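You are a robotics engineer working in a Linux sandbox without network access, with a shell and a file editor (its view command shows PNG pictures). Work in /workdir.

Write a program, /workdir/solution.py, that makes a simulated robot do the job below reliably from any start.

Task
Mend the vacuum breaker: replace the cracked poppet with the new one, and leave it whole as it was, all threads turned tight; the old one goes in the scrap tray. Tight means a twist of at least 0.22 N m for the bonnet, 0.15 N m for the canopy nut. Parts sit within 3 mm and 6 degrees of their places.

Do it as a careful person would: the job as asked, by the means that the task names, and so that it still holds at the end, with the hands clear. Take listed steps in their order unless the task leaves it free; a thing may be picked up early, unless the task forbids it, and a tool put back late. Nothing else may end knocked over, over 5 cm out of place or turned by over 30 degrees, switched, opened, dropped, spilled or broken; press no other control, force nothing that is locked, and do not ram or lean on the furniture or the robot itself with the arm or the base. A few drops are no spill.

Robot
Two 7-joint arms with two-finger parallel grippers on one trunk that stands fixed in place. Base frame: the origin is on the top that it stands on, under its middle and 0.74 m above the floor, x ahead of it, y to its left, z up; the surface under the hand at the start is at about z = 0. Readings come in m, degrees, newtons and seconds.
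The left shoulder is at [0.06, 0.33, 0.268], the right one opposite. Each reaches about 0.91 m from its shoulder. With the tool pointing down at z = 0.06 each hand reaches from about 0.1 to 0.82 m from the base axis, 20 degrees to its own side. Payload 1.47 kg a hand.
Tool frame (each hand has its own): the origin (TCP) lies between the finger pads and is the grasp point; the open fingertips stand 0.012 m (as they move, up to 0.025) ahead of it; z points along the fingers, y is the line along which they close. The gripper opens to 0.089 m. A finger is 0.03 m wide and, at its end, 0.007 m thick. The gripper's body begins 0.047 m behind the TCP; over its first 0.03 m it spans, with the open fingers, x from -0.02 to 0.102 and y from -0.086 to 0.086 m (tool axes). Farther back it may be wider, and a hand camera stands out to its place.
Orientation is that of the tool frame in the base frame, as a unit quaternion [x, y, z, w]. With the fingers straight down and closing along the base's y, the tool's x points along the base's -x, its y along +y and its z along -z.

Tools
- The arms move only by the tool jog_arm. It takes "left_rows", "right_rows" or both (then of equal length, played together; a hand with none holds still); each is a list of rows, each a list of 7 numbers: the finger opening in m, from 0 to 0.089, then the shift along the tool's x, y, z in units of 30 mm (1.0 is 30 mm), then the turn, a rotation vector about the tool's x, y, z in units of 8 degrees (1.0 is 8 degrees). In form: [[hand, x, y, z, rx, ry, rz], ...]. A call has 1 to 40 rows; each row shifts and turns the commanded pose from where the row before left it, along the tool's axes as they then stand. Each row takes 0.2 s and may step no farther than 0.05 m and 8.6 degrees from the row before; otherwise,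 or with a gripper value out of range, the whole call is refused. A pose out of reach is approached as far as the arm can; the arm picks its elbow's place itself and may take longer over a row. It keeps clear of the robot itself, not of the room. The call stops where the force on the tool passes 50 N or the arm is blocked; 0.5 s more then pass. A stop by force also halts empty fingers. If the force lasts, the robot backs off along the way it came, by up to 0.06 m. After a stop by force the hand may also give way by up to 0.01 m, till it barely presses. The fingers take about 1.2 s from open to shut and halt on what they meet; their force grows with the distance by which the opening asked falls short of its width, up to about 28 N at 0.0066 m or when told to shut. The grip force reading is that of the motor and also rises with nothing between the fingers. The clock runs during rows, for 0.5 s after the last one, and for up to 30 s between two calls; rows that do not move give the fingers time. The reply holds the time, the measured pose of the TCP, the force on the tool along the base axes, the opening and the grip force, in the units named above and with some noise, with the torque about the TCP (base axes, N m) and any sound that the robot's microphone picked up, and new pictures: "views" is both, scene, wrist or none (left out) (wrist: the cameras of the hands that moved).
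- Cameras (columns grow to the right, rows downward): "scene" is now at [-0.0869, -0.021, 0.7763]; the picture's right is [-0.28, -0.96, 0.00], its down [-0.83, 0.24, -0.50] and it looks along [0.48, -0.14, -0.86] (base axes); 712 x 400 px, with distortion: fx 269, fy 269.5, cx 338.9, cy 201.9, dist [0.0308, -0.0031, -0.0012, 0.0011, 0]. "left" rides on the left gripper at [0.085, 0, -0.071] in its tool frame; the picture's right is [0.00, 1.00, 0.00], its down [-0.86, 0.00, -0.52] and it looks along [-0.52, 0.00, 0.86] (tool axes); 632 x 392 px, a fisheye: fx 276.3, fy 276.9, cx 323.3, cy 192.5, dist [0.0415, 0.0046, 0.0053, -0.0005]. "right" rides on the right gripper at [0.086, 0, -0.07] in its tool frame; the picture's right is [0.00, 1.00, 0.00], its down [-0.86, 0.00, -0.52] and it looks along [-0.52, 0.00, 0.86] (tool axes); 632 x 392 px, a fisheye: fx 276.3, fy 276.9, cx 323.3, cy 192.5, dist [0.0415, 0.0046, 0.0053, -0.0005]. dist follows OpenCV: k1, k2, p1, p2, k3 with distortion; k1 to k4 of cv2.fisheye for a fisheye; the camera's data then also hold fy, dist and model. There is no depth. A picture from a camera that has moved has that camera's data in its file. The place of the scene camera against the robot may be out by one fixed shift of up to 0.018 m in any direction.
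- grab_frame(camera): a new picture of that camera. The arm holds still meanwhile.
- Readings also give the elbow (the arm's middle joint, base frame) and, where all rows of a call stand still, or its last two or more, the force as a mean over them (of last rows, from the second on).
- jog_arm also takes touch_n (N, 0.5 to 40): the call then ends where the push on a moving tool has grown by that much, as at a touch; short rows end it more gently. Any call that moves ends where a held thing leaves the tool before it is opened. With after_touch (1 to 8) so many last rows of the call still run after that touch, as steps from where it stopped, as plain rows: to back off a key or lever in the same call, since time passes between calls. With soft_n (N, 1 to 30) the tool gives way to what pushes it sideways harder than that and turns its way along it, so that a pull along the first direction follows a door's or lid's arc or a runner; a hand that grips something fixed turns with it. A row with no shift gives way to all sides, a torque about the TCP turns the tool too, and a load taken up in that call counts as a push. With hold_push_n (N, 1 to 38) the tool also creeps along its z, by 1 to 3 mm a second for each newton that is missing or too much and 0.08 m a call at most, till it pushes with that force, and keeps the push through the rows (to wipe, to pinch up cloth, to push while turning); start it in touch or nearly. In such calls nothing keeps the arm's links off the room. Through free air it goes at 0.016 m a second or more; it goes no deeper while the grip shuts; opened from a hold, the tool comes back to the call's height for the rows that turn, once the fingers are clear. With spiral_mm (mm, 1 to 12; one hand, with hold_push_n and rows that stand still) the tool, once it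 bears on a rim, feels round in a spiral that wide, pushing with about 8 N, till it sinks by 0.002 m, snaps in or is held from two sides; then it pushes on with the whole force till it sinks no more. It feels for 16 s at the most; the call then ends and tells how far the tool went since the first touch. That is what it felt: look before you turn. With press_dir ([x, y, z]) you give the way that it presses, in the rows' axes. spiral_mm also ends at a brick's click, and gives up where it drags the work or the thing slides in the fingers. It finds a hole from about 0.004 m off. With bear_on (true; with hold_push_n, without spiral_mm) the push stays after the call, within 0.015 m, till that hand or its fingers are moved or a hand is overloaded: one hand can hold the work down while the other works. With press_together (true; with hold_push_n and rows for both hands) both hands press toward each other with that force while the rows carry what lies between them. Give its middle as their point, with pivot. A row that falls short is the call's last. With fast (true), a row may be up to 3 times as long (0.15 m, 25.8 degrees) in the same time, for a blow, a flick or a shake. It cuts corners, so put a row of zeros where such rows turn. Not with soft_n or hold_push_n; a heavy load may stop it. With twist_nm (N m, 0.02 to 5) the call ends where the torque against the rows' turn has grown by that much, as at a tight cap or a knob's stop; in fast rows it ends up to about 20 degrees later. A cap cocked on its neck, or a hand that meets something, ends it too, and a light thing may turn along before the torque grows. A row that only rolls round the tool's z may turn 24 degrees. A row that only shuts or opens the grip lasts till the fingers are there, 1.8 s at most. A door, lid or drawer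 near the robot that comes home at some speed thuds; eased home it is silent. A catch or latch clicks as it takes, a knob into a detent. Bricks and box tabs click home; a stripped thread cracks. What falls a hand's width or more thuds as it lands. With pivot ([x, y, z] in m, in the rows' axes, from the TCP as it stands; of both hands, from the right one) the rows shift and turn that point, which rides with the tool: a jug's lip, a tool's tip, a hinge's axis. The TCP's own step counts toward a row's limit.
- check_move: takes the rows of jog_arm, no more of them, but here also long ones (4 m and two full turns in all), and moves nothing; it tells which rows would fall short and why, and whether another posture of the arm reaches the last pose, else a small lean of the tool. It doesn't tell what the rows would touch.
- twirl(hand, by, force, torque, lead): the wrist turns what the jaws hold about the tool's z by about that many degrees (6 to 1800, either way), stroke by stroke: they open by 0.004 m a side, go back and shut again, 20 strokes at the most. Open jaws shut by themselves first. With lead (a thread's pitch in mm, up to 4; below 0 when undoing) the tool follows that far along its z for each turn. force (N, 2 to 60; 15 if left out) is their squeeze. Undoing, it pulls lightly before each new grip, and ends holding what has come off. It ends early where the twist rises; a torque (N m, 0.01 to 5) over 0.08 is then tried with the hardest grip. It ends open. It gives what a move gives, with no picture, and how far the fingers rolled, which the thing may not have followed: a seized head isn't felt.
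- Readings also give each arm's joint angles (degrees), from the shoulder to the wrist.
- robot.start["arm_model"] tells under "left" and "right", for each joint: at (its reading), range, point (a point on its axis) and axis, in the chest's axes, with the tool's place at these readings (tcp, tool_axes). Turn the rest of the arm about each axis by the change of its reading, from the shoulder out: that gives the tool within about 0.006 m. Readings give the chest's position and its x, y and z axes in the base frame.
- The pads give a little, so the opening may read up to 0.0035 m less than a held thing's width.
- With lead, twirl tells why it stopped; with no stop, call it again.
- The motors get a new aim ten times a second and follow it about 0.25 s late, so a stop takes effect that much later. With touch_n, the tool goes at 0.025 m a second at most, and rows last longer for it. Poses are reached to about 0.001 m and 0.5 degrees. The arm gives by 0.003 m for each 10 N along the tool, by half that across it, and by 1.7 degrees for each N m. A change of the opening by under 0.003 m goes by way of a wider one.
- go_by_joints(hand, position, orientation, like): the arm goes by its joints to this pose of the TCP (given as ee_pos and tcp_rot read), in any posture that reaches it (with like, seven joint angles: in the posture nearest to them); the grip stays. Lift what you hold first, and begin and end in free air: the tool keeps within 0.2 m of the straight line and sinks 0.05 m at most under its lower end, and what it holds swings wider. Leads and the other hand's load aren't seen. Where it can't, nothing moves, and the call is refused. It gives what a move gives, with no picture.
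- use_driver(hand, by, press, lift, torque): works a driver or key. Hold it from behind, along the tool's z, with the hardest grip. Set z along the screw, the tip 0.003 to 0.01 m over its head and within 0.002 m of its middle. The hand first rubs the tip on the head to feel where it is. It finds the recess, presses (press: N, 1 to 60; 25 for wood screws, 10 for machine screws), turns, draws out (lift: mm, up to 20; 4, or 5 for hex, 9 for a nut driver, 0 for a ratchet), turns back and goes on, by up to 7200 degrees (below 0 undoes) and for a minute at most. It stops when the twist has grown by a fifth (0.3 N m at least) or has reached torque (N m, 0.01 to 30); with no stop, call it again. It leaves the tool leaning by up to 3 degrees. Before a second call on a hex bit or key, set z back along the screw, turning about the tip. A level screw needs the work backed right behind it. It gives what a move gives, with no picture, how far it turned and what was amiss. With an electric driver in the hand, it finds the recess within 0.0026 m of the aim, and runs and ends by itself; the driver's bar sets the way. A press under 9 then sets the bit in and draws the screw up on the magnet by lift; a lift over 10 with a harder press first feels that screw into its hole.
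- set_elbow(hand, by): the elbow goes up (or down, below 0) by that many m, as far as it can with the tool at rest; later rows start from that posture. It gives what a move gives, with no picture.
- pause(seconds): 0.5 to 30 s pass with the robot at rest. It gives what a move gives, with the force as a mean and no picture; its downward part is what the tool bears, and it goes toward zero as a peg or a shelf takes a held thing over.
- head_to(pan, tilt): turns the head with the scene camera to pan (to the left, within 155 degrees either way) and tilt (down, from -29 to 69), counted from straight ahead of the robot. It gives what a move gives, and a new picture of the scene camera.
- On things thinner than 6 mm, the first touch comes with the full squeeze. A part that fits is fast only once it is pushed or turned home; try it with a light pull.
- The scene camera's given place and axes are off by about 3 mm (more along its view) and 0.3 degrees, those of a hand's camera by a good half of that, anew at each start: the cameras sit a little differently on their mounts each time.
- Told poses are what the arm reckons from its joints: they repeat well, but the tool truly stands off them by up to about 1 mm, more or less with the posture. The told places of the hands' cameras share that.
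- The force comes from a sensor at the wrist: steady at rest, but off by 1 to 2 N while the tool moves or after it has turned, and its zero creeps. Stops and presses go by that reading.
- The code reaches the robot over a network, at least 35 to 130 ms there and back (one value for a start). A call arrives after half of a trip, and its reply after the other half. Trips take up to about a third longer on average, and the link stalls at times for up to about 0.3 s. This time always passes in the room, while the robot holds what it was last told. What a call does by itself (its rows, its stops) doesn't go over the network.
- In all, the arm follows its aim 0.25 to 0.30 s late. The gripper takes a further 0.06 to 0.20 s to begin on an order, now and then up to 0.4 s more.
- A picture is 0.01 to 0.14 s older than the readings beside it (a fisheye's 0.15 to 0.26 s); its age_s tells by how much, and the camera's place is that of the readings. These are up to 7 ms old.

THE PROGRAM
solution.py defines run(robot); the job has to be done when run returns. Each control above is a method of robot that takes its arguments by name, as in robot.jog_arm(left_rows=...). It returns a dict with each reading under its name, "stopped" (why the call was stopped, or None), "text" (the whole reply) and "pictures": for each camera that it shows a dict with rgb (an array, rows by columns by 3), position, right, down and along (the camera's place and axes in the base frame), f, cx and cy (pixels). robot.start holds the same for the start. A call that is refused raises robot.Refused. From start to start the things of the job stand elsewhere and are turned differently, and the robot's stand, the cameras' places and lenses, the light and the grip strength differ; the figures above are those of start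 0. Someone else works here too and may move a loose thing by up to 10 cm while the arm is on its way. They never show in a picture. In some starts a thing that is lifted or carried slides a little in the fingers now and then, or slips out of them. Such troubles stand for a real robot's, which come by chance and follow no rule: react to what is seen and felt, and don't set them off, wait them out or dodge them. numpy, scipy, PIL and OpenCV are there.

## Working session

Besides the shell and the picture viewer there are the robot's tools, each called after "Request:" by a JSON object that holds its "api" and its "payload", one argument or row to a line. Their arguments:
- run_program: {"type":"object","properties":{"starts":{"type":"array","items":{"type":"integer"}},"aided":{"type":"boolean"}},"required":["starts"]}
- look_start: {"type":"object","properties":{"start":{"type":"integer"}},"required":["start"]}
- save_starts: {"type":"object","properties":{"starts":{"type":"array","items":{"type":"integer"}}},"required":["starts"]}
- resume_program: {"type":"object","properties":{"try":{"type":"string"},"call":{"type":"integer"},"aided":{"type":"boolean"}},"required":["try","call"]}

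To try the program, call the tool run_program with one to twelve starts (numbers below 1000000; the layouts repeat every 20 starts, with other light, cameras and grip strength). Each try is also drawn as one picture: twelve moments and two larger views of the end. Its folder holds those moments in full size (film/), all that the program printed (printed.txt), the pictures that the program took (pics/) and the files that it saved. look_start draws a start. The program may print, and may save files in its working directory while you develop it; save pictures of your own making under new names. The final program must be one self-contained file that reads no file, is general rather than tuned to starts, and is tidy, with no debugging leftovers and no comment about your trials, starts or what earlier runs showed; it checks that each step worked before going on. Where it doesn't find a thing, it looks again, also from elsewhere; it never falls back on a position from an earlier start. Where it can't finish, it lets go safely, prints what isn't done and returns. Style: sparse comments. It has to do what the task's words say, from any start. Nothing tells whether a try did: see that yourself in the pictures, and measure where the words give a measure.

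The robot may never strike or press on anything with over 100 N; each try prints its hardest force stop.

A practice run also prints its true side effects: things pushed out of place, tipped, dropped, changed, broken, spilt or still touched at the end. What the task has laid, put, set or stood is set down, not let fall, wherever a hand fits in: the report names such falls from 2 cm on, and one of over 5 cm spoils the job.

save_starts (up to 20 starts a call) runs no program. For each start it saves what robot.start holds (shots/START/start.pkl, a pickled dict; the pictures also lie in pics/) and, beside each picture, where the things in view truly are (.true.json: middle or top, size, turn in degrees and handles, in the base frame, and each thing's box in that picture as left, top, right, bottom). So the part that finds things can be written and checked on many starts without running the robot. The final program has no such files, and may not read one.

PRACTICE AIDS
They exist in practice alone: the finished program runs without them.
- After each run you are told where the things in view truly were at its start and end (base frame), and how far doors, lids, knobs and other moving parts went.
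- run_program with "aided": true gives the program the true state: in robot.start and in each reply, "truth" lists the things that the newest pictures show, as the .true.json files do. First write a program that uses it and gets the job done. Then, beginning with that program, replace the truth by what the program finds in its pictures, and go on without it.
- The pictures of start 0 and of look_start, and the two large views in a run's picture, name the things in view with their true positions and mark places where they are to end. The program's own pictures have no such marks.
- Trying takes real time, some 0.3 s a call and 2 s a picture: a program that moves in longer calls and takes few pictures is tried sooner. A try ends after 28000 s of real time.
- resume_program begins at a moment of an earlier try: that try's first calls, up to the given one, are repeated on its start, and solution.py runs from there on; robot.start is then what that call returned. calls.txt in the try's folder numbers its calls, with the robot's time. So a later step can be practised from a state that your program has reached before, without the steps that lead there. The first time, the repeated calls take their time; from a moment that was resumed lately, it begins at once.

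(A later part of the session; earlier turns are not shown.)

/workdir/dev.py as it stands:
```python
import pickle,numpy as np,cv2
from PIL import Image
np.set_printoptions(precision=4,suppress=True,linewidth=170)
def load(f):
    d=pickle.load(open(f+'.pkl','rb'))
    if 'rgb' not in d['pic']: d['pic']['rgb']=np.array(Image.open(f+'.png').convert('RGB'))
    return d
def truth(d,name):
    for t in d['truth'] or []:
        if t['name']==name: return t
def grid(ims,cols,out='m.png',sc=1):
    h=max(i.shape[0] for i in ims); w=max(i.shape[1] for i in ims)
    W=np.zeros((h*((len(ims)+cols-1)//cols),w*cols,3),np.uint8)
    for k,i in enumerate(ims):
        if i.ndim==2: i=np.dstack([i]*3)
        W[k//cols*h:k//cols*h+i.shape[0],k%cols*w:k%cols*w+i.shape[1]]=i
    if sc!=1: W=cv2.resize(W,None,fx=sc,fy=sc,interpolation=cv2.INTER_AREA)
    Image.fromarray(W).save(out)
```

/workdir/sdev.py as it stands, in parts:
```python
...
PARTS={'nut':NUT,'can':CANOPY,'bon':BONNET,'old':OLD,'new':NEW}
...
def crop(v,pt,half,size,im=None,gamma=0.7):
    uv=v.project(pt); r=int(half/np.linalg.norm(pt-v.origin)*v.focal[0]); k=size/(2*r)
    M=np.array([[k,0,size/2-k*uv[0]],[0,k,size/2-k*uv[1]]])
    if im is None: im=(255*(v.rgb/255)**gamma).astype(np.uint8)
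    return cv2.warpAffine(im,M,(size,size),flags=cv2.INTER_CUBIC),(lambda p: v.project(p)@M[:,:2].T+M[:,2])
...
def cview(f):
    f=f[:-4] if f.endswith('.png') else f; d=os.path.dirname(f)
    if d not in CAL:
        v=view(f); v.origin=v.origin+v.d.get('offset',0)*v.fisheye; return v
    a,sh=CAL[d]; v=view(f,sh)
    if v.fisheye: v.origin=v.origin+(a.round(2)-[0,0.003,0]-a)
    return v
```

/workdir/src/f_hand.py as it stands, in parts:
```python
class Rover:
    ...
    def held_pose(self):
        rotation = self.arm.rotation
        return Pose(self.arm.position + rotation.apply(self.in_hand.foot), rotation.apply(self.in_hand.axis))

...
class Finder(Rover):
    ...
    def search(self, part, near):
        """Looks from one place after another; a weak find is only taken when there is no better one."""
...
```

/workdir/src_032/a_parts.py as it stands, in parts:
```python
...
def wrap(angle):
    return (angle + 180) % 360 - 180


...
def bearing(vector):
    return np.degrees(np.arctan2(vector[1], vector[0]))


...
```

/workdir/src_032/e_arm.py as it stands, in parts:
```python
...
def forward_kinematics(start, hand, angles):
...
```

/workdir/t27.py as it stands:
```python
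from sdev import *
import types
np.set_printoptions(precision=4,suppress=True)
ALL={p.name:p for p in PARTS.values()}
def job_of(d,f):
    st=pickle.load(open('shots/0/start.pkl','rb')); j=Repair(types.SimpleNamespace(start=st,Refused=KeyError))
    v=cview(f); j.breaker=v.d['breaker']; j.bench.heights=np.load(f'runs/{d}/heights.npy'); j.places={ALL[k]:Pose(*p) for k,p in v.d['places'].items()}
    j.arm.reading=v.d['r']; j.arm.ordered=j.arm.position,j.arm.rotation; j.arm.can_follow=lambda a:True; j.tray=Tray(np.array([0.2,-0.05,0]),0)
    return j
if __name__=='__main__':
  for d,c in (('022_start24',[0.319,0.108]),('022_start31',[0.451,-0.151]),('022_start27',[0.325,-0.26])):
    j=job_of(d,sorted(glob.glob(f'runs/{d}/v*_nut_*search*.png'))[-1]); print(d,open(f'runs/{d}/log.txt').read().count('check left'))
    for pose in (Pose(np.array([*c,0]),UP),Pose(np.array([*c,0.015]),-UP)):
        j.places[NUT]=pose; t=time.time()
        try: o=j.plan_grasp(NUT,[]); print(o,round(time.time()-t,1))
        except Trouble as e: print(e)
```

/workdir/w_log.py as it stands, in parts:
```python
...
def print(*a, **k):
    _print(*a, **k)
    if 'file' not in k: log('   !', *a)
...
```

```bash
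cd /workdir; for s in 1 2 3 6 7 8 10 11; do ./ev4.sh runs/033_start$s | awk 'NR==1{print; next} {a[NR]=$0} END{for(i=3;i<NR;i++) print substr(a[i],1,260); print substr(a[NR],1,620)}'; done
```

```text
== runs/033_start1
DROP[0.252,-0.132,0.036]43 !cracked poppet is not in fingers. F0/43:.23~19mm C6/43:.16~17mm F108/43:.20~21mm top:.11 C8/43:.19~20mm F0/43:.24~19mm C10/43:.17~15mm F108/43:.22~186mm C108/43:.15~180mm F0/43:.19~7mm C0/43:.18~18mm F108/43:.14~186mm !cracked poppet was not found. F108/43:.13~208mm F8/43:.22~11mm C0/43:.16~12mm F108/43:.20~21mm top:.08 C0/43:.20~21mm F0/43:.22~19mm C12/43:.17~15mm F108/43:.19~186mm C0/43:.13~179mm F0/43:.19~7mm C0/43:.16~19mm !cracked poppet was not found. F0/43:.22~19mm C0/43:.15~16mm F108/43:.21~21mm top:.09 C0/43:.21~20mm F0/43:.23~20mm C0/43:.16~10mm F108/43:.22~188mm C0/43:.13~17
== runs/033_start2
DROP[0.255,-0.288,0.022]125 !bonnet is not in fingers. F125/125:.37 C125/125:.56 g0(13)rim F125/126:.57 C125/126:.55 g0(13)rim v F125/125:.52 RESET g0(13)rim !bonnet is not in fingers. F0/0:.55 C0/0:.51 g0(0) v 
DROP[0.204,-0.113,0.029]0 !cracked poppet is not in fingers. F0/0:.60 top:.09 C0/0:.63 g0(0) v g0(0) g0(0) v g0(0) 
DROP[0.144,-0.217,0.028]90 !bonnet is not in fingers. F90/90:.59 g-15(15)rim !there is no free spot for bonnet. !there is no free spot for bonnet. !there is no free spot for bonnet. v F90/90:.59 !                                                   ^^^^^^^^^ 
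== runs/033_start3
DROP[0.459,-0.13,0.008]180 !canopy nut is not in fingers. F180/180:.61 top:.06 g0(60) v F180/180:.62 C180/180:.64 RESET g-45(16) !canopy nut is not in fingers. F180/180:.62 C180/180:.65 g30(17) !canopy nut is not in fingers. F180/180:.61 C180/180:.64 g30(16) v
DROP[0.361,-0.094,0.144]54 !canopy is not in fingers. F30/54:.11~110mm top:.46 g0(4) v F0/0:.62 C0/0:.70 RESET g0(1) !canopy is not in fingers. F0/0:.62 C0/0:.70 RESET g0(1) v 
DROP[0.327,-0.413,0.028]90 !bonnet is not in fingers. F90/90:.22~361mm top:.16 C90/90:.22~378mm F90/90:.19~301mm C90/90:.20~308mm F90/90:.65 !hand cannot get at bonnet. F90/90:.63 F90/90:.19~300mm C90/90:.21~314mm F90/90:.21~374mm top:.14 !arm fell short. F90/90:.19~364mm top:.15 C125/90:.14~332mm F0/90:.18~266mm C90/90:.13~295mm F90/90:.20~359mm top:.17 C125/90:.14~332mm F90/90:.63 F90/90:.57 F125/90:.20~404mm C90/90:.16~378mm F90/90:.17~378mm RESET !hand cannot get at bonnet. F90/90:.20~366mm top:.14 C90/90:.16~364mm F90/90:.19~300mm C90/90:.20~312mm F90/90:.64 F90/90:.59 F125/90:.17~411mm F90/90:.17~379mm !Sto
== runs/033_start6
DROP[0.184,-0.099,0.008]180 !canopy nut is not in fingers. F180/180:.49 top:.06 C180/180:.63 g15(22) !arm fell short. v F180/180:.61 C180/180:.61 g15(18) v F0/0:.63 C0/0:.68 g0(0) RESET v 
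DROP[0.395,-0.301,0.019]180 !canopy is not in fingers. F0/180:.34~13mm top:.06 F0/180:.40~13mm g-15(3) unseen F0/180:.31 F0/180:.39~14mm F0/180:.34~16mm top:.06 F0/180:.32 F0/180:.31~12mm F0/180:.05~456mm F0/180:.04~462mm g0(0) unseen F0/180:.32 F0/180:.39~13mm F0/180:.33~11mm top:.05 F0/180:.32 F0/180:.31~12mm F0/180:.04~467mm F0/180:.03~440mm g-15(5) unseen F0/180:.32 F0/180:.41~13mm F0/180:.35~15mm top:.05 F0/180:.32 F0/180:.32~12mm F0/180:.04~453mm F0/180:.04~482mm !canopy was not found. F0/180:.04~467mm F0/180:.39~18mm F0/180:.32~12mm top:.06 F0/180:.04~458mm g-15(3) unseen F0/180:.31 F0/180:.39~13mm F0/180:
== runs/033_start7
DROP[0.42,-0.173,0.139]0 !bonnet is not in fingers. F125/126:.48 top:.10 C125/126:.44 g0(23)rim F125/126:.56 C125/126:.51 g0(15)rim F125/126:.44 C125/126:.42 g0(20)rim F125/126:.54 C125/126:.50 g0(20)rim !bonnet is not in fingers. F125/126:.44 C125/126:.45 g0(
DROP[0.29,-0.129,0.019]108 !cracked poppet is not in fingers. F108/108:.38 C108/108:.41 g0(13)rim v F108/108:.56 C108/108:.54 g-15(7) v F0/0:.57 C0/0:.61 RESET g0(0) v g0(0) v g0(4) 
DROP[0.423,-0.17,0.144]16 !bonnet is not in fingers. F90/21:.18~116mm top:.44 g0(1) F90/20:.19~116mm top:.46 F90/20:.18~116mm F90/20:.16~116mm top:.46 F125/20:.18~121mm F0/20:.18~110mm F90/20:.16~177mm g15(1) F90/20:.15~116mm top:.43 F90/20:.18~116mm C90/126:.19~142mm F125/126:.52 top:.14 !hand cannot get at bonnet. F125/126:.51 top:.15 F125/126:.53 F125/126:.47 top:.14 F125/126:.52 top:.14 F125/126:.60 F125/126:.19~235mm C90/126:.21~190mm F90/126:.16~233mm RESET !hand cannot get at bonnet. F125/126:.42 top:.16 F125/126:.52 F125/126:.51 top:.14 F125/126:.58 F0/126:.18~110mm C90/126:.21~138mm F0/126:.16~237mm RESE
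== runs/033_start8
DROP[0.281,-0.194,0.008]180 !canopy nut is not in fingers. F180/180:.53 top:.08 C180/180:.53 g30(38) g-30(41) g15(41) RESET v v F0/0:.66 C0/0:.69 RESET g0(0) v 
DROP[0.295,0.082,0.021]3 !canopy is not in fingers. F0/3:.25 top:.05 C0/3:.23 F0/3:.10~326mm F0/3:.12~328mm top:.06 F46/3:.16~326mm F0/3:.24 C0/3:.25 F0/3:.27 C0/3:.25 !canopy was not found. F0/3:.26 C0/3:.25 F10/3:.10~327mm F0/3:.24 top:.05 C0/3:.25 F0/3:.12~
DROP[0.37,-0.173,0.139]0 !bonnet is not in fingers. F125/126:.22~378mm top:.09 C125/126:.08~340mm F90/126:.17~456mm F125/126:.23~376mm top:.15 C125/126:.10~335mm F90/126:.18~455mm top:.12 C90/126:.23~444mm F90/126:.20~454mm C90/126:.20~444mm F90/126:.21~16mm F125/126:.24~371mm C125/126:.09~332mm !bonnet was not found. F90/126:.18~386mm F0/126:.18~393mm F125/126:.22~382mm top:.17 C125/126:.10~332mm F90/126:.18~455mm top:.15 C90/126:.23~444mm F90/126:.20~453mm C90/126:.20~445mm F0/126:.25~14mm F125/126:.24~367mm C125/126:.10~334mm !bonnet was not found. F90/126:.19~387mm F90/126:.18~395mm F125/126:.23~380mm top:.17
== runs/033_start10
DROP[0.338,-0.022,0.008]180 !canopy nut is not in fingers. F0/180:.38 top:.06 C180/180:.29 F90/180:.28~10mm C180/180:.29 F0/180:.31 top:.05 C180/180:.45 g-45(21) v F90/90:.27 C90/90:.46 g0(6) v F0/0:.68 C0/0:.71 RESET g0(0) v 
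DROP[0.22,-0.141,0.034]24 !canopy is not in fingers. F0/24:.40~15mm C24/24:.50 g0(0) g-15(1) g15(2) g-15(4) g15(4) g-24(6) v v v g0(0) v g0(1) 
DROP[0.292,-0.171,0.032]99 !bonnet is not in fingers. F97/99:.25 C99/99:.25 F90/99:.23 C99/99:.25 F90/99:.22~4mm top:.15 C99/99:.23 F90/99:.24 top:.11 C99/99:.24 F90/99:.25 C99/99:.24 F90/99:.29~3mm C99/99:.22 F90/99:.28 C100/99:.21 !bonnet was not found. F90/99:.22 C99/99:.22 F90/99:.21 C99/99:.22 F90/99:.22~4mm top:.14 C99/99:.22 F90/99:.22 top:.11 C99/99:.22 F90/99:.24 C99/99:.21 F90/99:.29~4mm C98/99:.20 F90/99:.27 C97/99:.21 !bonnet was not found. F90/99:.22 C99/99:.22 F90/99:.21 C99/99:.22 F90/99:.21~3mm top:.14 C99/99:.23 F90/99:.22 top:.12 C99/99:.23 F90/99:.24 C99/99:.22 F90/99:.29~3mm C99/99:.19 F90/99:
== runs/033_start11
DROP[0.18,0.044,0.008]180 !canopy nut is not in fingers. F180/180:.51 top:.04 C180/180:.62 g30(17) unseen v F90/90:.32 C90/90:.44 g15(5) v F0/0:.57 C0/0:.72 RESET g0(1) v 
DROP[0.089,-0.243,0.019]0 !canopy is not in fingers. F0/0:.61 top:.05 !hand cannot get at canopy. F0/0:.61 top:.05 F0/0:.62 F0/0:.10~296mm top:.05 F0/0:.26~19mm F0/0:.43 F0/0:.04~403mm F0/0:.03~518mm !hand cannot get at canopy. F0/0:.02~383mm F0/0:.62 F0/0:.10~292mm top:.05 F0/0:.04~404mm !hand cannot get at canopy. F0/0:.04~402mm F0/0:.62 F0/0:.11~290mm top:.05 F0/0:.03~567mm RESET !Stopped: hand cannot get at canopy. Not done: take off canop 
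```

```bash
cd /workdir && cat > t37.py <<'P'
from sdev import *
import sys
# crops of the last close views of a part: t37.py out  dir:part ...
ims=[]
for a in sys.argv[2:]:
    d,p=a.split(':')[:2]; lim=int(a.split(':')[2]) if a.count(':')>1 else 9999; part=PARTS[p]
    fs=[f for f in glob.glob(f'runs/{d}/v*_{p}_*.png') if int(re.search(r'/v(\d+)',f)[1])<=lim]
    fs=sorted(fs,key=lambda f:int(re.search(r'/v(\d+)',f)[1]))[-40:]
    best=[]
    tr=[t for f in fs for t in (pickle.load(open(f[:-4]+'.pkl','rb'))['truth'] or []) if t['name']==part.name][-1]; c=np.array(tr['centre'])
    for f in fs:
        D=pickle.load(open(f[:-4]+'.pkl','rb')); t=[t for t in D['truth'] or [] if t['name']==part.name]
        o=np.array(D['pic']['position']); ray=c-o; r=np.linalg.norm(ray); cs=ray@np.array(D['pic']['along'])/r
        if t and np.allclose(t[0]['centre'],c,atol=0.003): best.append((r/max(cs,0.01)**3,f))
    for _,f in sorted(best)[:1]:
        v=cview(f); im,_=crop(v,c,0.12,320); cv2.putText(im,a,(3,12),0,0.4,(255,255,0)); ims.append(im)
while len(ims)%4: ims.append(ims[0]*0)
from PIL import Image
Image.fromarray(np.vstack([np.hstack(ims[i:i+4]) for i in range(0,len(ims),4)])).save(sys.argv[1])
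P
python3 t37.py m.png 033_start1:old 033_start2:bon 033_start3:bon 033_start6:can 033_start7:bon 033_start8:bon 033_start10:bon 033_start11:can
```

```text
(no output)
```

View /workdir/m.png

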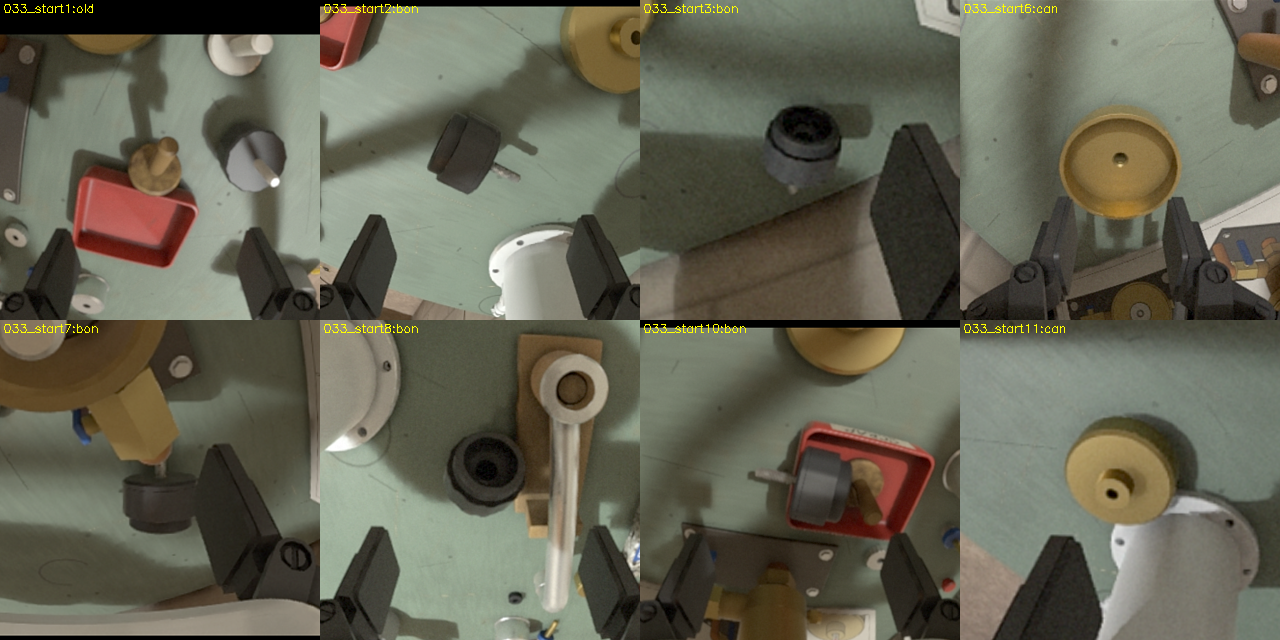

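```bash
cd /workdir && f=runs/033_start2/log.txt; n=$(grep -n "no free spot" $f | head -1 | cut -d: -f1); m=$(grep -n "plan_grasp" $f | awk -F: -v n=$n '$1<n{x=$1} END{print x}'); sed -n "$((m-3)),$((m+14))p" $f | sed 's/ E .* Tz / Tz /; s/row [0-9, ]*(/(/' | cut -c1-220; echo; grep -c check $f; grep check $f | sed 's/.*(row [0-9]*: //; s/; short.*//' | sort | uniq -c | sort -rn | head -5
```

```text
453    check left hand would fall short: (row 8: the arm would meet the other arm; short by 0.004 m and 7.0 degrees; another posture of the arm reaches the 
454    check left hand would fall short: (row 7: the arm would meet the other arm; short by 0.003 m and 3.0 degrees; another posture of the arm reaches the last pose)
455    check left hand would fall short: (row 5: the arm would meet the other arm; short by 0.007 m and 14.0 degrees; another posture of the arm reaches the last pose)
   # plan_grasp (array([ 0.143 , -0.1997,  0.0688]), -92, -15, 0.058, np.float64(15.1), True) cpu 0.1
457 790.6 bon pick.seize.set_grip.rest [0.1447, -0.1252, 0.2189] q7 [43, -1, 36, 119, 0, 62, -120] Tz 0.14 o 0.058   
458 793.3 bon pick.seize.travel.travel [0.1535, -0.1981, 0.1098] q7 [43, 26, 35, 109, 0, 51, -97] Tz 0.11 o 0.058   
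459 794.1 bon pick.seize.sight.bench_view.look.rest [0.1535, -0.1982, 0.1097] q7 [43, 26, 35, 109, 0, 51, -97] Tz 0.12 o 0.058   
   # sight bonnet mid [ 0.1444 -0.2165  0.0275] lean 90 err [ 0.4  0.5 -0.5] tilt 90 (0.53 c0.91 e0.50 [ 0.141 -0.183  0.027] l90) cpu 0.4
460 795.2 bon pick.seize.move [0.1546, -0.1984, 0.1111] q7 [43, 26, 35, 109, 0, 51, -97] Tz 0.12 o 0.058   
461 797.6 bon pick.seize.move [0.1427, -0.1997, 0.0678] q7 [45, 31, 34, 111, -3, 45, -96] Tz -0.01 o 0.058   
462 798.5 bon pick.seize.sight.bench_view.look.rest [0.1429, -0.1997, 0.0681] q7 [45, 31, 34, 111, -3, 45, -96] Tz 0.0 o 0.058   
   # sight bonnet mid [ 0.1437 -0.2166  0.0275] lean 90 err [-0.3  0.4 -0.5] tilt 90 (0.51 c0.86 e0.51 [ 0.14  -0.183  0.027] l90) cpu 0.3
463 800.1 bon pick.seize.set_grip.rest [0.1429, -0.1996, 0.0682] q7 [45, 31, 34, 111, -3, 45, -96] Tz 0.0 o 0.036  bon:[0.143, -0.216, 0.028],6,90  
464 801.3 bon pick.seize.move [0.1539, -0.1986, 0.1096] q7 [42, 26, 36, 110, 0, 50, -97] Tz 0.0 o 0.036  bon:[0.155, -0.215, 0.069],6,89  
465    check left hand would fall short: (row 3: the arm would meet the other arm; short by 0.0 m and 7.0 degrees; another posture of the arm reaches the last pose)
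466    check left hand would fall short: (row 3: the arm would meet the other arm; short by 0.0 m and 7.0 degrees; another posture of the arm reaches the last pose)
467    check left hand would fall short: (row 3: the arm would meet the other arm; short by 0.0 m and 7.0 degrees; another posture of the arm reaches the last pose)
468    check left hand would fall short: (row 3: the arm would meet the other arm; short by 0.0 m and 7.0 degrees; no clear posture reaches the last pose from here; it does with the tool turned by [-11.0, -4.0, 9.0] degr

1076
   1036 the arm would meet the other arm
     37 the arm would meet the robot's body
      1 382 681.5 old check_scrap.sight.bench_view.look.rest [0.2299, -0.0255, 0.1551] q7 [22, -12, 42, 140, 11, 50, -8] E [0.0249, 0.306, 0.5629] F [0.14, 0.09, 0.19] Tz 0.0 o 0.0257   
      1 381 680.3 old check_scrap.tray_stayed.bench_view.look.rest [0.2299, -0.0255, 0.1552] q7 [22, -12, 42, 140, 11, 50, -8] E [0.0249, 0.306, 0.5629] F [0.11, 0.07, 0.19] Tz 0.0 o 0.0257   
      1     return "every row is in reach" in self.robot.check_move(left_rows=self.rows(sparse))["text"]
```

```bash
cd /workdir && f=runs/033_start7/log.txt; m=$(grep -n "plan_grasp.*True" $f | head -2 | tail -1| cut -d: -f1); sed -n "$((m-1)),$((m+12))p" $f | sed 's/ q7 .* F / F /; s/row [0-9, ]*(/(/' | cut -c1-200; echo ......; n=$(grep -n "DROPPED" $f | tail -1 | cut -d: -f1); tail -n +$n $f | grep -E "seize|sight|plan_grasp|perched" | head -32 | sed 's/ q7 .* F / F /; s/row [0-9, ]*(/(/' | cut -c1-170
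```

```text
   # bench_fits close bonnet mid [ 0.3529 -0.0458  0.0228] lean 125 err [-1.1  0.2 -0.2] tilt 126 s0.51 c0.00 e0.54 (0.52 c0.81 e0.54 [ 0.327 -0.057  0.043] l125) cpu 4.8
   # plan_grasp (array([ 0.3516, -0.0464,  0.0681]), -15, 0, 0.058, np.float64(14.8), True) cpu 0.1
186 395.7 bon pick.seize.set_grip.rest [0.3524, -0.0459, 0.1198] F [-0.21, 0.39, 0.29] Tz 0.01 o 0.0581   
187 400.1 bon pick.seize.travel.travel [0.3512, -0.0466, 0.1103] F [-0.44, 0.28, 0.09] Tz 0.0 o 0.0581   
188 400.9 bon pick.seize.sight.bench_view.look.rest [0.3513, -0.0466, 0.1104] F [-0.4, 0.2, 0.18] Tz 0.0 o 0.0581   
   # sight bonnet mid [ 0.3531 -0.0451  0.0228] lean 125 err [-0.9  0.9 -0.2] tilt 126 (0.56 c0.79 e0.59 [ 0.327 -0.055  0.042] l125) cpu 0.4
189 402.0 bon pick.seize.move [0.3511, -0.045, 0.1114] F [-0.3, 0.2, -0.2] Tz 0.01 o 0.0581   
190 404.4 bon pick.seize.move [0.3511, -0.0448, 0.0681] F [0.0, 0.1, 0.1] Tz 0.01 o 0.0581   
191 405.4 bon pick.seize.sight.bench_view.look.rest [0.3511, -0.0449, 0.0684] F [0.15, 0.19, 0.13] Tz 0.0 o 0.0581   
   # sight bonnet mid [ 0.3533 -0.0453  0.0228] lean 125 err [-0.7  0.7 -0.2] tilt 126 (0.55 c0.79 e0.58 [ 0.327 -0.055  0.042] l125) cpu 0.2
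192 407.0 bon pick.seize.set_grip.rest [0.3535, -0.0466, 0.0735] F [0.36, 0.43, 2.59] Tz 0.02 o 0.0304  bon:[0.356, -0.047, 0.025],126,132  
193 408.8 bon pick.seize.set_grip.rest [0.3531, -0.0465, 0.0735] F [0.28, 0.1, 2.19] Tz -0.01 o 0.0572  bon:[0.358, -0.029, 0.022],146,126  
194 410.0 bon pick.seize.move [0.3511, -0.0449, 0.1101] F [0.2, 0.1, 0.0] Tz -0.01 o 0.0572   
195 411.4 bon pick.search.set_grip.rest [0.3511, -0.045, 0.1101] F [0.02, -0.1, -0.03] Tz -0.01 o 0.0889   
......
   # perched_fits bonnet mid [ 0.4234 -0.1696  0.144 ] lean 20 err [-0.6  0.4 -0. ] tilt 21 s0.44 c0.00 e0.59  cpu 2.2
   # plan_grasp (array([ 0.4197, -0.1744,  0.1491]), 14, 0, 0.075, np.float64(0.9), False) cpu 0.3
604 1175.8 bon pick.seize.set_grip.rest [0.4149, -0.1652, 0.2194] F [0.02, 0.02, -0.17] Tz 0.0 o 0.0748   
605 1179.8 bon pick.seize.travel.travel [0.4197, -0.1734, 0.2136] F [0.14, -0.21, -0.05] Tz -0.01 o 0.0748   
606 1180.5 bon pick.seize.sight.look.rest [0.4197, -0.1734, 0.2136] F [0.16, -0.18, -0.03] Tz 0.0 o 0.0748   
   # sight bonnet mid [ 0.4239 -0.1697  0.144 ] lean 20 err [-0.1  0.3 -0. ] tilt 21 (0.53 c0.71 e0.61 [ 0.415 -0.178  0.112] l20) cpu 0.4
607 1181.8 bon pick.seize.move [0.4205, -0.1747, 0.2151] F [0.1, -0.1, 0.0] Tz -0.01 o 0.0748   
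608 1185.2 bon pick.seize.move [0.4201, -0.1752, 0.1492] F [0.0, -0.1, -0.1] Tz 0.0 o 0.0748   
609 1185.9 bon pick.seize.sight.look.rest [0.42, -0.1751, 0.149] F [0.11, -0.11, -0.18] Tz 0.0 o 0.0748   
   # sight bonnet mid [ 0.4233 -0.17    0.144 ] lean 20 err [-0.7 -0.  -0. ] tilt 21 (0.55 c0.74 e0.62 [ 0.414 -0.178  0.112] l20) cpu 0.2
610 1188.1 bon pick.seize.set_grip.rest [0.4221, -0.1736, 0.1498] F [0.77, 2.13, 1.46] Tz 0.0 o 0.0596  new:[0.419, -0.174, 0.104],-155,0 bon:[0.424, -0.17, 0.144],-83,21
611 1189.5 bon pick.seize.set_grip.rest [0.4206, -0.1748, 0.1488] F [0.49, 1.13, 0.77] Tz 0.0 o 0.0748  bon:[0.424, -0.17, 0.144],-83,20  
612 1190.8 bon pick.seize.move [0.42, -0.1753, 0.2137] F [-0.3, -0.1, -0.5] Tz -0.01 o 0.0748   
   # perched_fits bonnet mid [ 0.423  -0.17    0.1435] lean 20 err [-1.   0.  -0.5] tilt 20 s0.46 c0.00 e0.62  cpu 2.4
   # perched_fits bonnet mid [ 0.4227 -0.1695  0.1438] lean 20 err [-1.3  0.5 -0.2] tilt 20 s0.46 c0.00 e0.60  cpu 2.0
   # plan_grasp (array([ 0.4195, -0.1682,  0.1476]), 134, 15, 0.075, np.float64(1.3), False) cpu 0.3
669 1380.0 bon pick.seize.set_grip.rest [0.415, 0.0251, 0.22] F [0.04, -0.14, 0.19] Tz 0.0 o 0.0748   
670 1382.8 bon pick.seize.travel.travel [0.4224, -0.1513, 0.2132] F [-0.17, -0.23, 0.43] Tz 0.01 o 0.0748   
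671 1383.6 bon pick.seize.sight.look.rest [0.4224, -0.1514, 0.213] F [-0.08, 0.08, 0.45] Tz 0.01 o 0.0748   
   # sight bonnet mid [ 0.4232 -0.1694  0.1435] lean 20 err [-0.8  0.6 -0.5] tilt 20 (0.62 c0.87 e0.61 [ 0.414 -0.177  0.111] l20) cpu 0.4
672 1384.7 bon pick.seize.move [0.4228, -0.1497, 0.2132] F [-0.1, -0.1, 0.3] Tz 0.0 o 0.0748   
673 1388.2 bon pick.seize.move [0.4198, -0.167, 0.1472] F [0.4, 0.0, 0.2] Tz -0.01 o 0.0748   
674 1389.0 bon pick.seize.sight.look.rest [0.4189, -0.1676, 0.1469] F [0.1, 0.01, 0.14] Tz -0.01 o 0.0748   
   # sight bonnet mid [ 0.4234 -0.1696  0.1435] lean 20 err [-0.6  0.4 -0.5] tilt 20 (0.43 c0.61 e0.57 [ 0.415 -0.177  0.111] l20) cpu 0.2
675 1391.2 bon pick.seize.set_grip.rest [0.4212, -0.1679, 0.1486] F [2.03, -0.78, 1.0] Tz 0.02 o 0.0581  bon:[0.423, -0.17, 0.144],-83,20  
676 1392.4 bon pick.seize.set_grip.rest [0.4192, -0.1677, 0.147] F [0.77, -0.37, 0.46] Tz 0.01 o 0.0748   
677 1393.7 bon pick.seize.move [0.4231, -0.1504, 0.2116] F [0.2, -0.3, 0.0] Tz 0.0 o 0.0748   
   # perched_fits bonnet mid [ 0.4229 -0.1695  0.1435] lean 20 err [-0.1  0.5 -0.5] tilt 20 s0.43 c0.00 e0.58  cpu 1.7
   # perched_fits bonnet mid [ 0.4155 -0.171   0.1145] lean 7 err [  6.5 170.   91.5] tilt 126 s0.14 c0.00 e0.40  cpu 1.9
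   # perched_fits bonnet mid [ 0.4243 -0.1708  0.1068] lean 29 err [ 15.3 170.2  83.8] tilt 126 s0.15 c0.00 e0.42  cpu 2.0
   # perched_fits bonnet mid [ 0.4184 -0.1761  0.1203] lean 11 err [  9.4 164.9  97.3] tilt 126 s0.14 c0.00 e0.41  cpu 1.5
   # perched_fits bonnet mid [ 0.4154 -0.1716  0.1149] lean 8 err [  6.4 169.4  91.9] tilt 126 s0.14 c0.00 e0.40  cpu 1.7
```

```bash
cd /workdir && cat > t38.py <<'P'
from t27 import *
for s in (0,5):
  st=pickle.load(open(f'shots/{s}/start.pkl','rb'))
  for hand in ('left','right'):
    print(hand, st['arm_model'][hand]['range'], st['arm_model'][hand]['point'][1])
    sh=np.add(st["chest position"], st["arm_model"][hand]["point"][1])
    for a in ([0,0,0,100,0,75,0],[30,0,0,100,0,75,40],[30,0,0,35,0,100,0],[-30,0,0,35,0,100,0]):
        p,R=forward_kinematics(st,hand,a); _,across,along=R.as_matrix().T
        print('  ',a,p.round(3),round(bearing(p-sh)),round(wrap(bearing(across)-90-bearing(p-sh)-180)),along.round(2))
P
python3 t38.py; cat t33.py; cat t34.py
```

```text
left [[-175.0, 175.0], [-116.0, 118.0], [-175.0, 175.0], [-3.0, 181.0], [-175.0, 175.0], [-95.0, 178.0], [-175.0, 175.0]] [0.06, 0.33, 0.0]
   [0, 0, 0, 100, 0, 75, 0] [0.56  0.33  0.339] 0 0 [ 0.09  0.   -1.  ]
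   [30, 0, 0, 100, 0, 75, 40] [0.493 0.08  0.339] -30 40 [ 0.08 -0.04 -1.  ]
   [30, 0, 0, 35, 0, 100, 0] [0.418 0.123 0.765] -30 0 [ 0.61 -0.35 -0.71]
   [-30, 0, 0, 35, 0, 100, 0] [0.418 0.537 0.765] 30 0 [ 0.61  0.35 -0.71]
right [[-175.0, 175.0], [-116.0, 118.0], [-175.0, 175.0], [-3.0, 181.0], [-175.0, 175.0], [-95.0, 178.0], [-175.0, 175.0]] [0.06, -0.33, 0.0]
   [0, 0, 0, 100, 0, 75, 0] [ 0.561 -0.33   0.339] 0 0 [ 0.09  0.   -1.  ]
   [30, 0, 0, 100, 0, 75, 40] [ 0.493 -0.08   0.339] 30 -40 [ 0.08  0.04 -1.  ]
   [30, 0, 0, 35, 0, 100, 0] [ 0.418 -0.123  0.765] 30 0 [ 0.61  0.35 -0.71]
   [-30, 0, 0, 35, 0, 100, 0] [ 0.418 -0.537  0.765] -30 0 [ 0.61 -0.35 -0.71]
left [[-175.0, 175.0], [-116.0, 118.0], [-175.0, 175.0], [-3.0, 181.0], [-175.0, 175.0], [-95.0, 178.0], [-175.0, 175.0]] [0.06, 0.33, 0.0]
   [0, 0, 0, 100, 0, 75, 0] [0.56  0.33  0.339] 0 0 [ 0.09 -0.   -1.  ]
   [30, 0, 0, 100, 0, 75, 40] [0.493 0.079 0.339] -30 40 [ 0.08 -0.04 -1.  ]
   [30, 0, 0, 35, 0, 100, 0] [0.418 0.123 0.765] -30 0 [ 0.61 -0.35 -0.71]
   [-30, 0, 0, 35, 0, 100, 0] [0.418 0.537 0.765] 30 0 [ 0.61  0.35 -0.71]
right [[-175.0, 175.0], [-116.0, 118.0], [-175.0, 175.0], [-3.0, 181.0], [-175.0, 175.0], [-95.0, 178.0], [-175.0, 175.0]] [0.06, -0.33, 0.0]
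   [0, 0, 0, 100, 0, 75, 0] [ 0.56  -0.33   0.339] 0 0 [ 0.09  0.   -1.  ]
   [30, 0, 0, 100, 0, 75, 40] [ 0.493 -0.08   0.339] 30 -40 [ 0.08  0.04 -1.  ]
   [30, 0, 0, 35, 0, 100, 0] [ 0.418 -0.123  0.765] 30 0 [ 0.61  0.35 -0.71]
   [-30, 0, 0, 35, 0, 100, 0] [ 0.418 -0.537  0.765] -30 0 [ 0.61 -0.35 -0.71]
from t27 import *
import sys
def pc(x): return np.percentile(x,[0,5,50,95,100]).round(2).tolist()+[len(x)]
def fs(d,pat): return sorted(glob.glob(f'{d}/v*{pat}.png'),key=lambda f:int(re.search(r'/v(\d+)_',f)[1]))
DIRS=sorted(glob.glob('runs/014_*')+glob.glob('runs/020_*')+glob.glob('runs/027_*')); DIRS.remove('runs/020_start24')
def tp(v,part):
    t=truth(v.d,part.name); return t and np.array(t['centre'])
what=sys.argv[1] if __name__=='__main__' else ''
if 'b' in what:
    T,F=[],[]
    for d in DIRS:
        v=cview(fs(d,'find_breaker')[0]); c=tp(v,NUT)
        if c is None: continue
        f=upright_fits(WHOLE,[v],disc(np.array([0.36,-0.05,0]),0.4,0.006),6)
        T.append(best_of(g for g in f if apart(g.pose.foot,c)<0.012).score); F.append(best_of(g for g in f if apart(g.pose.foot,c)>0.04).score)
    print('breaker',pc(T),pc(F))
    T,F=[],[]
    for d in DIRS:
        last=fs(d,'spot_is_free-bench_view')[0]; j=job_of(d[5:],last); L=cview(last); j.bench.heights*=0; j.places={p:j.on_axis(p.seat) for p in (BONNET,CANOPY,NUT)}
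        vs=[view(f[:-4],L.d['shift']) for f in fs(d,'circle_breaker')[:4]+fs(d,'_survey')]
        t=[truth(v.d,'scrap tray') for v in vs]; t=[x for x in t if x][0]; j.tray=Tray(np.array(t['centre'])*FLAT,t['yaw'])
        c=[tp(v,NEW) for v in vs]; c=[x for x in c if x is not None]
        if not c: continue
        f=j.bench_fits(NEW,vs,0.7)
        T.append(best_of(g for g in f if apart(g.pose.foot,c[0])<0.012).score); F.append(best_of(g for g in f if apart(g.pose.foot,c[0])>0.04).score)
    print('survey',pc(T),pc(F))
    for k,part in PARTS.items():
        T,F,E,E2=[],[],[],[]
        prev={'bon':'new','can':'bon','nut':'can'}.get(k)
        for d in DIRS:
            vs=[cview(f) for f in fs(d,k+'_confirm')[-2:]]
            if len(vs)<2: continue
            p=Pose(vs[0].d['breaker']+part.seat*UP,UP); f=fit_on_axis(part,vs,p); T.append(f.edge); E.append((f.pose.foot[2]-part.seat)*1e3)
            if prev: f=fit_on_axis(part,[cview(f) for f in fs(d,prev+'_confirm')[-2:]],p); F.append(f.edge); E2.append(f.score)
        if T: print('confirm',k,pc(T),'dz',pc(E),'absent',F and pc(F),F and pc(E2))
if 's' in what:
    rng=np.random.default_rng(0)
    for k,part in PARTS.items():
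        T,F,G,E=[],[],[],[]
        for d in DIRS:
            for n in fs(d,k+'_sight-bench_view'):
                v=cview(n); p=tpose(v,part)
                if p is None or p.foot[2]>0.01: continue
                p.foot[2]=0.004*(k=='old'); j=job_of(d[5:],n); v=v.without(j.breaker_points())
                q=Pose(p.foot+[0.002,-0.001,0],UP); f=fit_resting(part,[v],q); T.append(f.score); E.append(apart(f.pose.foot,p.foot)*1e3)
                if v.p[2]<0.09: continue
                w=v.without(surface(part,p)); w.tints={t:m*w.clear for t,m in w.tints.items()}
                G.append(best_of(upright_fits(part,[w],disc(p.foot,0.12))).score)
                a=rng.uniform(0,6.3); F.append(fit_resting(part,[v],Pose(p.foot+(2*part.radius+0.02)*np.array([np.cos(a),np.sin(a),0]),UP)).score)
        print('sight',k,'true',pc(T),'err',pc(E),'\n    elsewhere',pc(G),'empty',pc(F))
from t33 import *
for k,part in PARTS.items():
    T,E,TH,EH,AH=[],[],[],[],[]
    for d in DIRS:
        vs=[cview(f) for f in fs(d,k+'_confirm')[-2:]]
        if len(vs)<2: continue
        p=Pose(vs[0].d['breaker']+part.seat*UP,UP); f=fit_on_axis(part,vs,p); T.append(f.score)
        for n in fs(d,k+'_insert-inspect_held'):
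            v=cview(n); h=Pose(*v.d['held'][1]); q=Pose(v.p+v.tool@h.foot,v.tool@h.axis); f=fit_held(part,v,q); TH.append(f.edge); c=tp(v,part)
            if c is not None: EH.append((middle(part,f.pose)-c)@v.tool*1e3); AH.append(lean(f.pose.axis)-truth(v.d,part.name)['tilt'])
    if T: print(k,'confirm',pc(T),'\n   held',pc(TH),'x',pc(np.array(EH)[:,0]),'z',pc(np.array(EH)[:,2]),'lean',pc(AH))
F=[]
for d in sorted(glob.glob('runs/02[0-7]*')+glob.glob('runs/01[4-9]*')):
    vs=[]
    for n in fs(d,'_search')+fs(d,'-search'):
        if '_old_' not in n and '_new_' not in n: continue
        v=cview(n); pl=v.d['places']
        if apart(v.p,v.d['breaker'])<0.02 and 'bonnet' in pl and pl['bonnet'][0][2]<0.05: vs.append(v)
    if len(vs)>1:
        f=fit_on_axis(NEW,vs[:2],Pose(vs[0].d['breaker']+NEW.seat*UP,UP)); print(d,round(f.score,2),round(f.edge,2),tp(vs[0],OLD))
```

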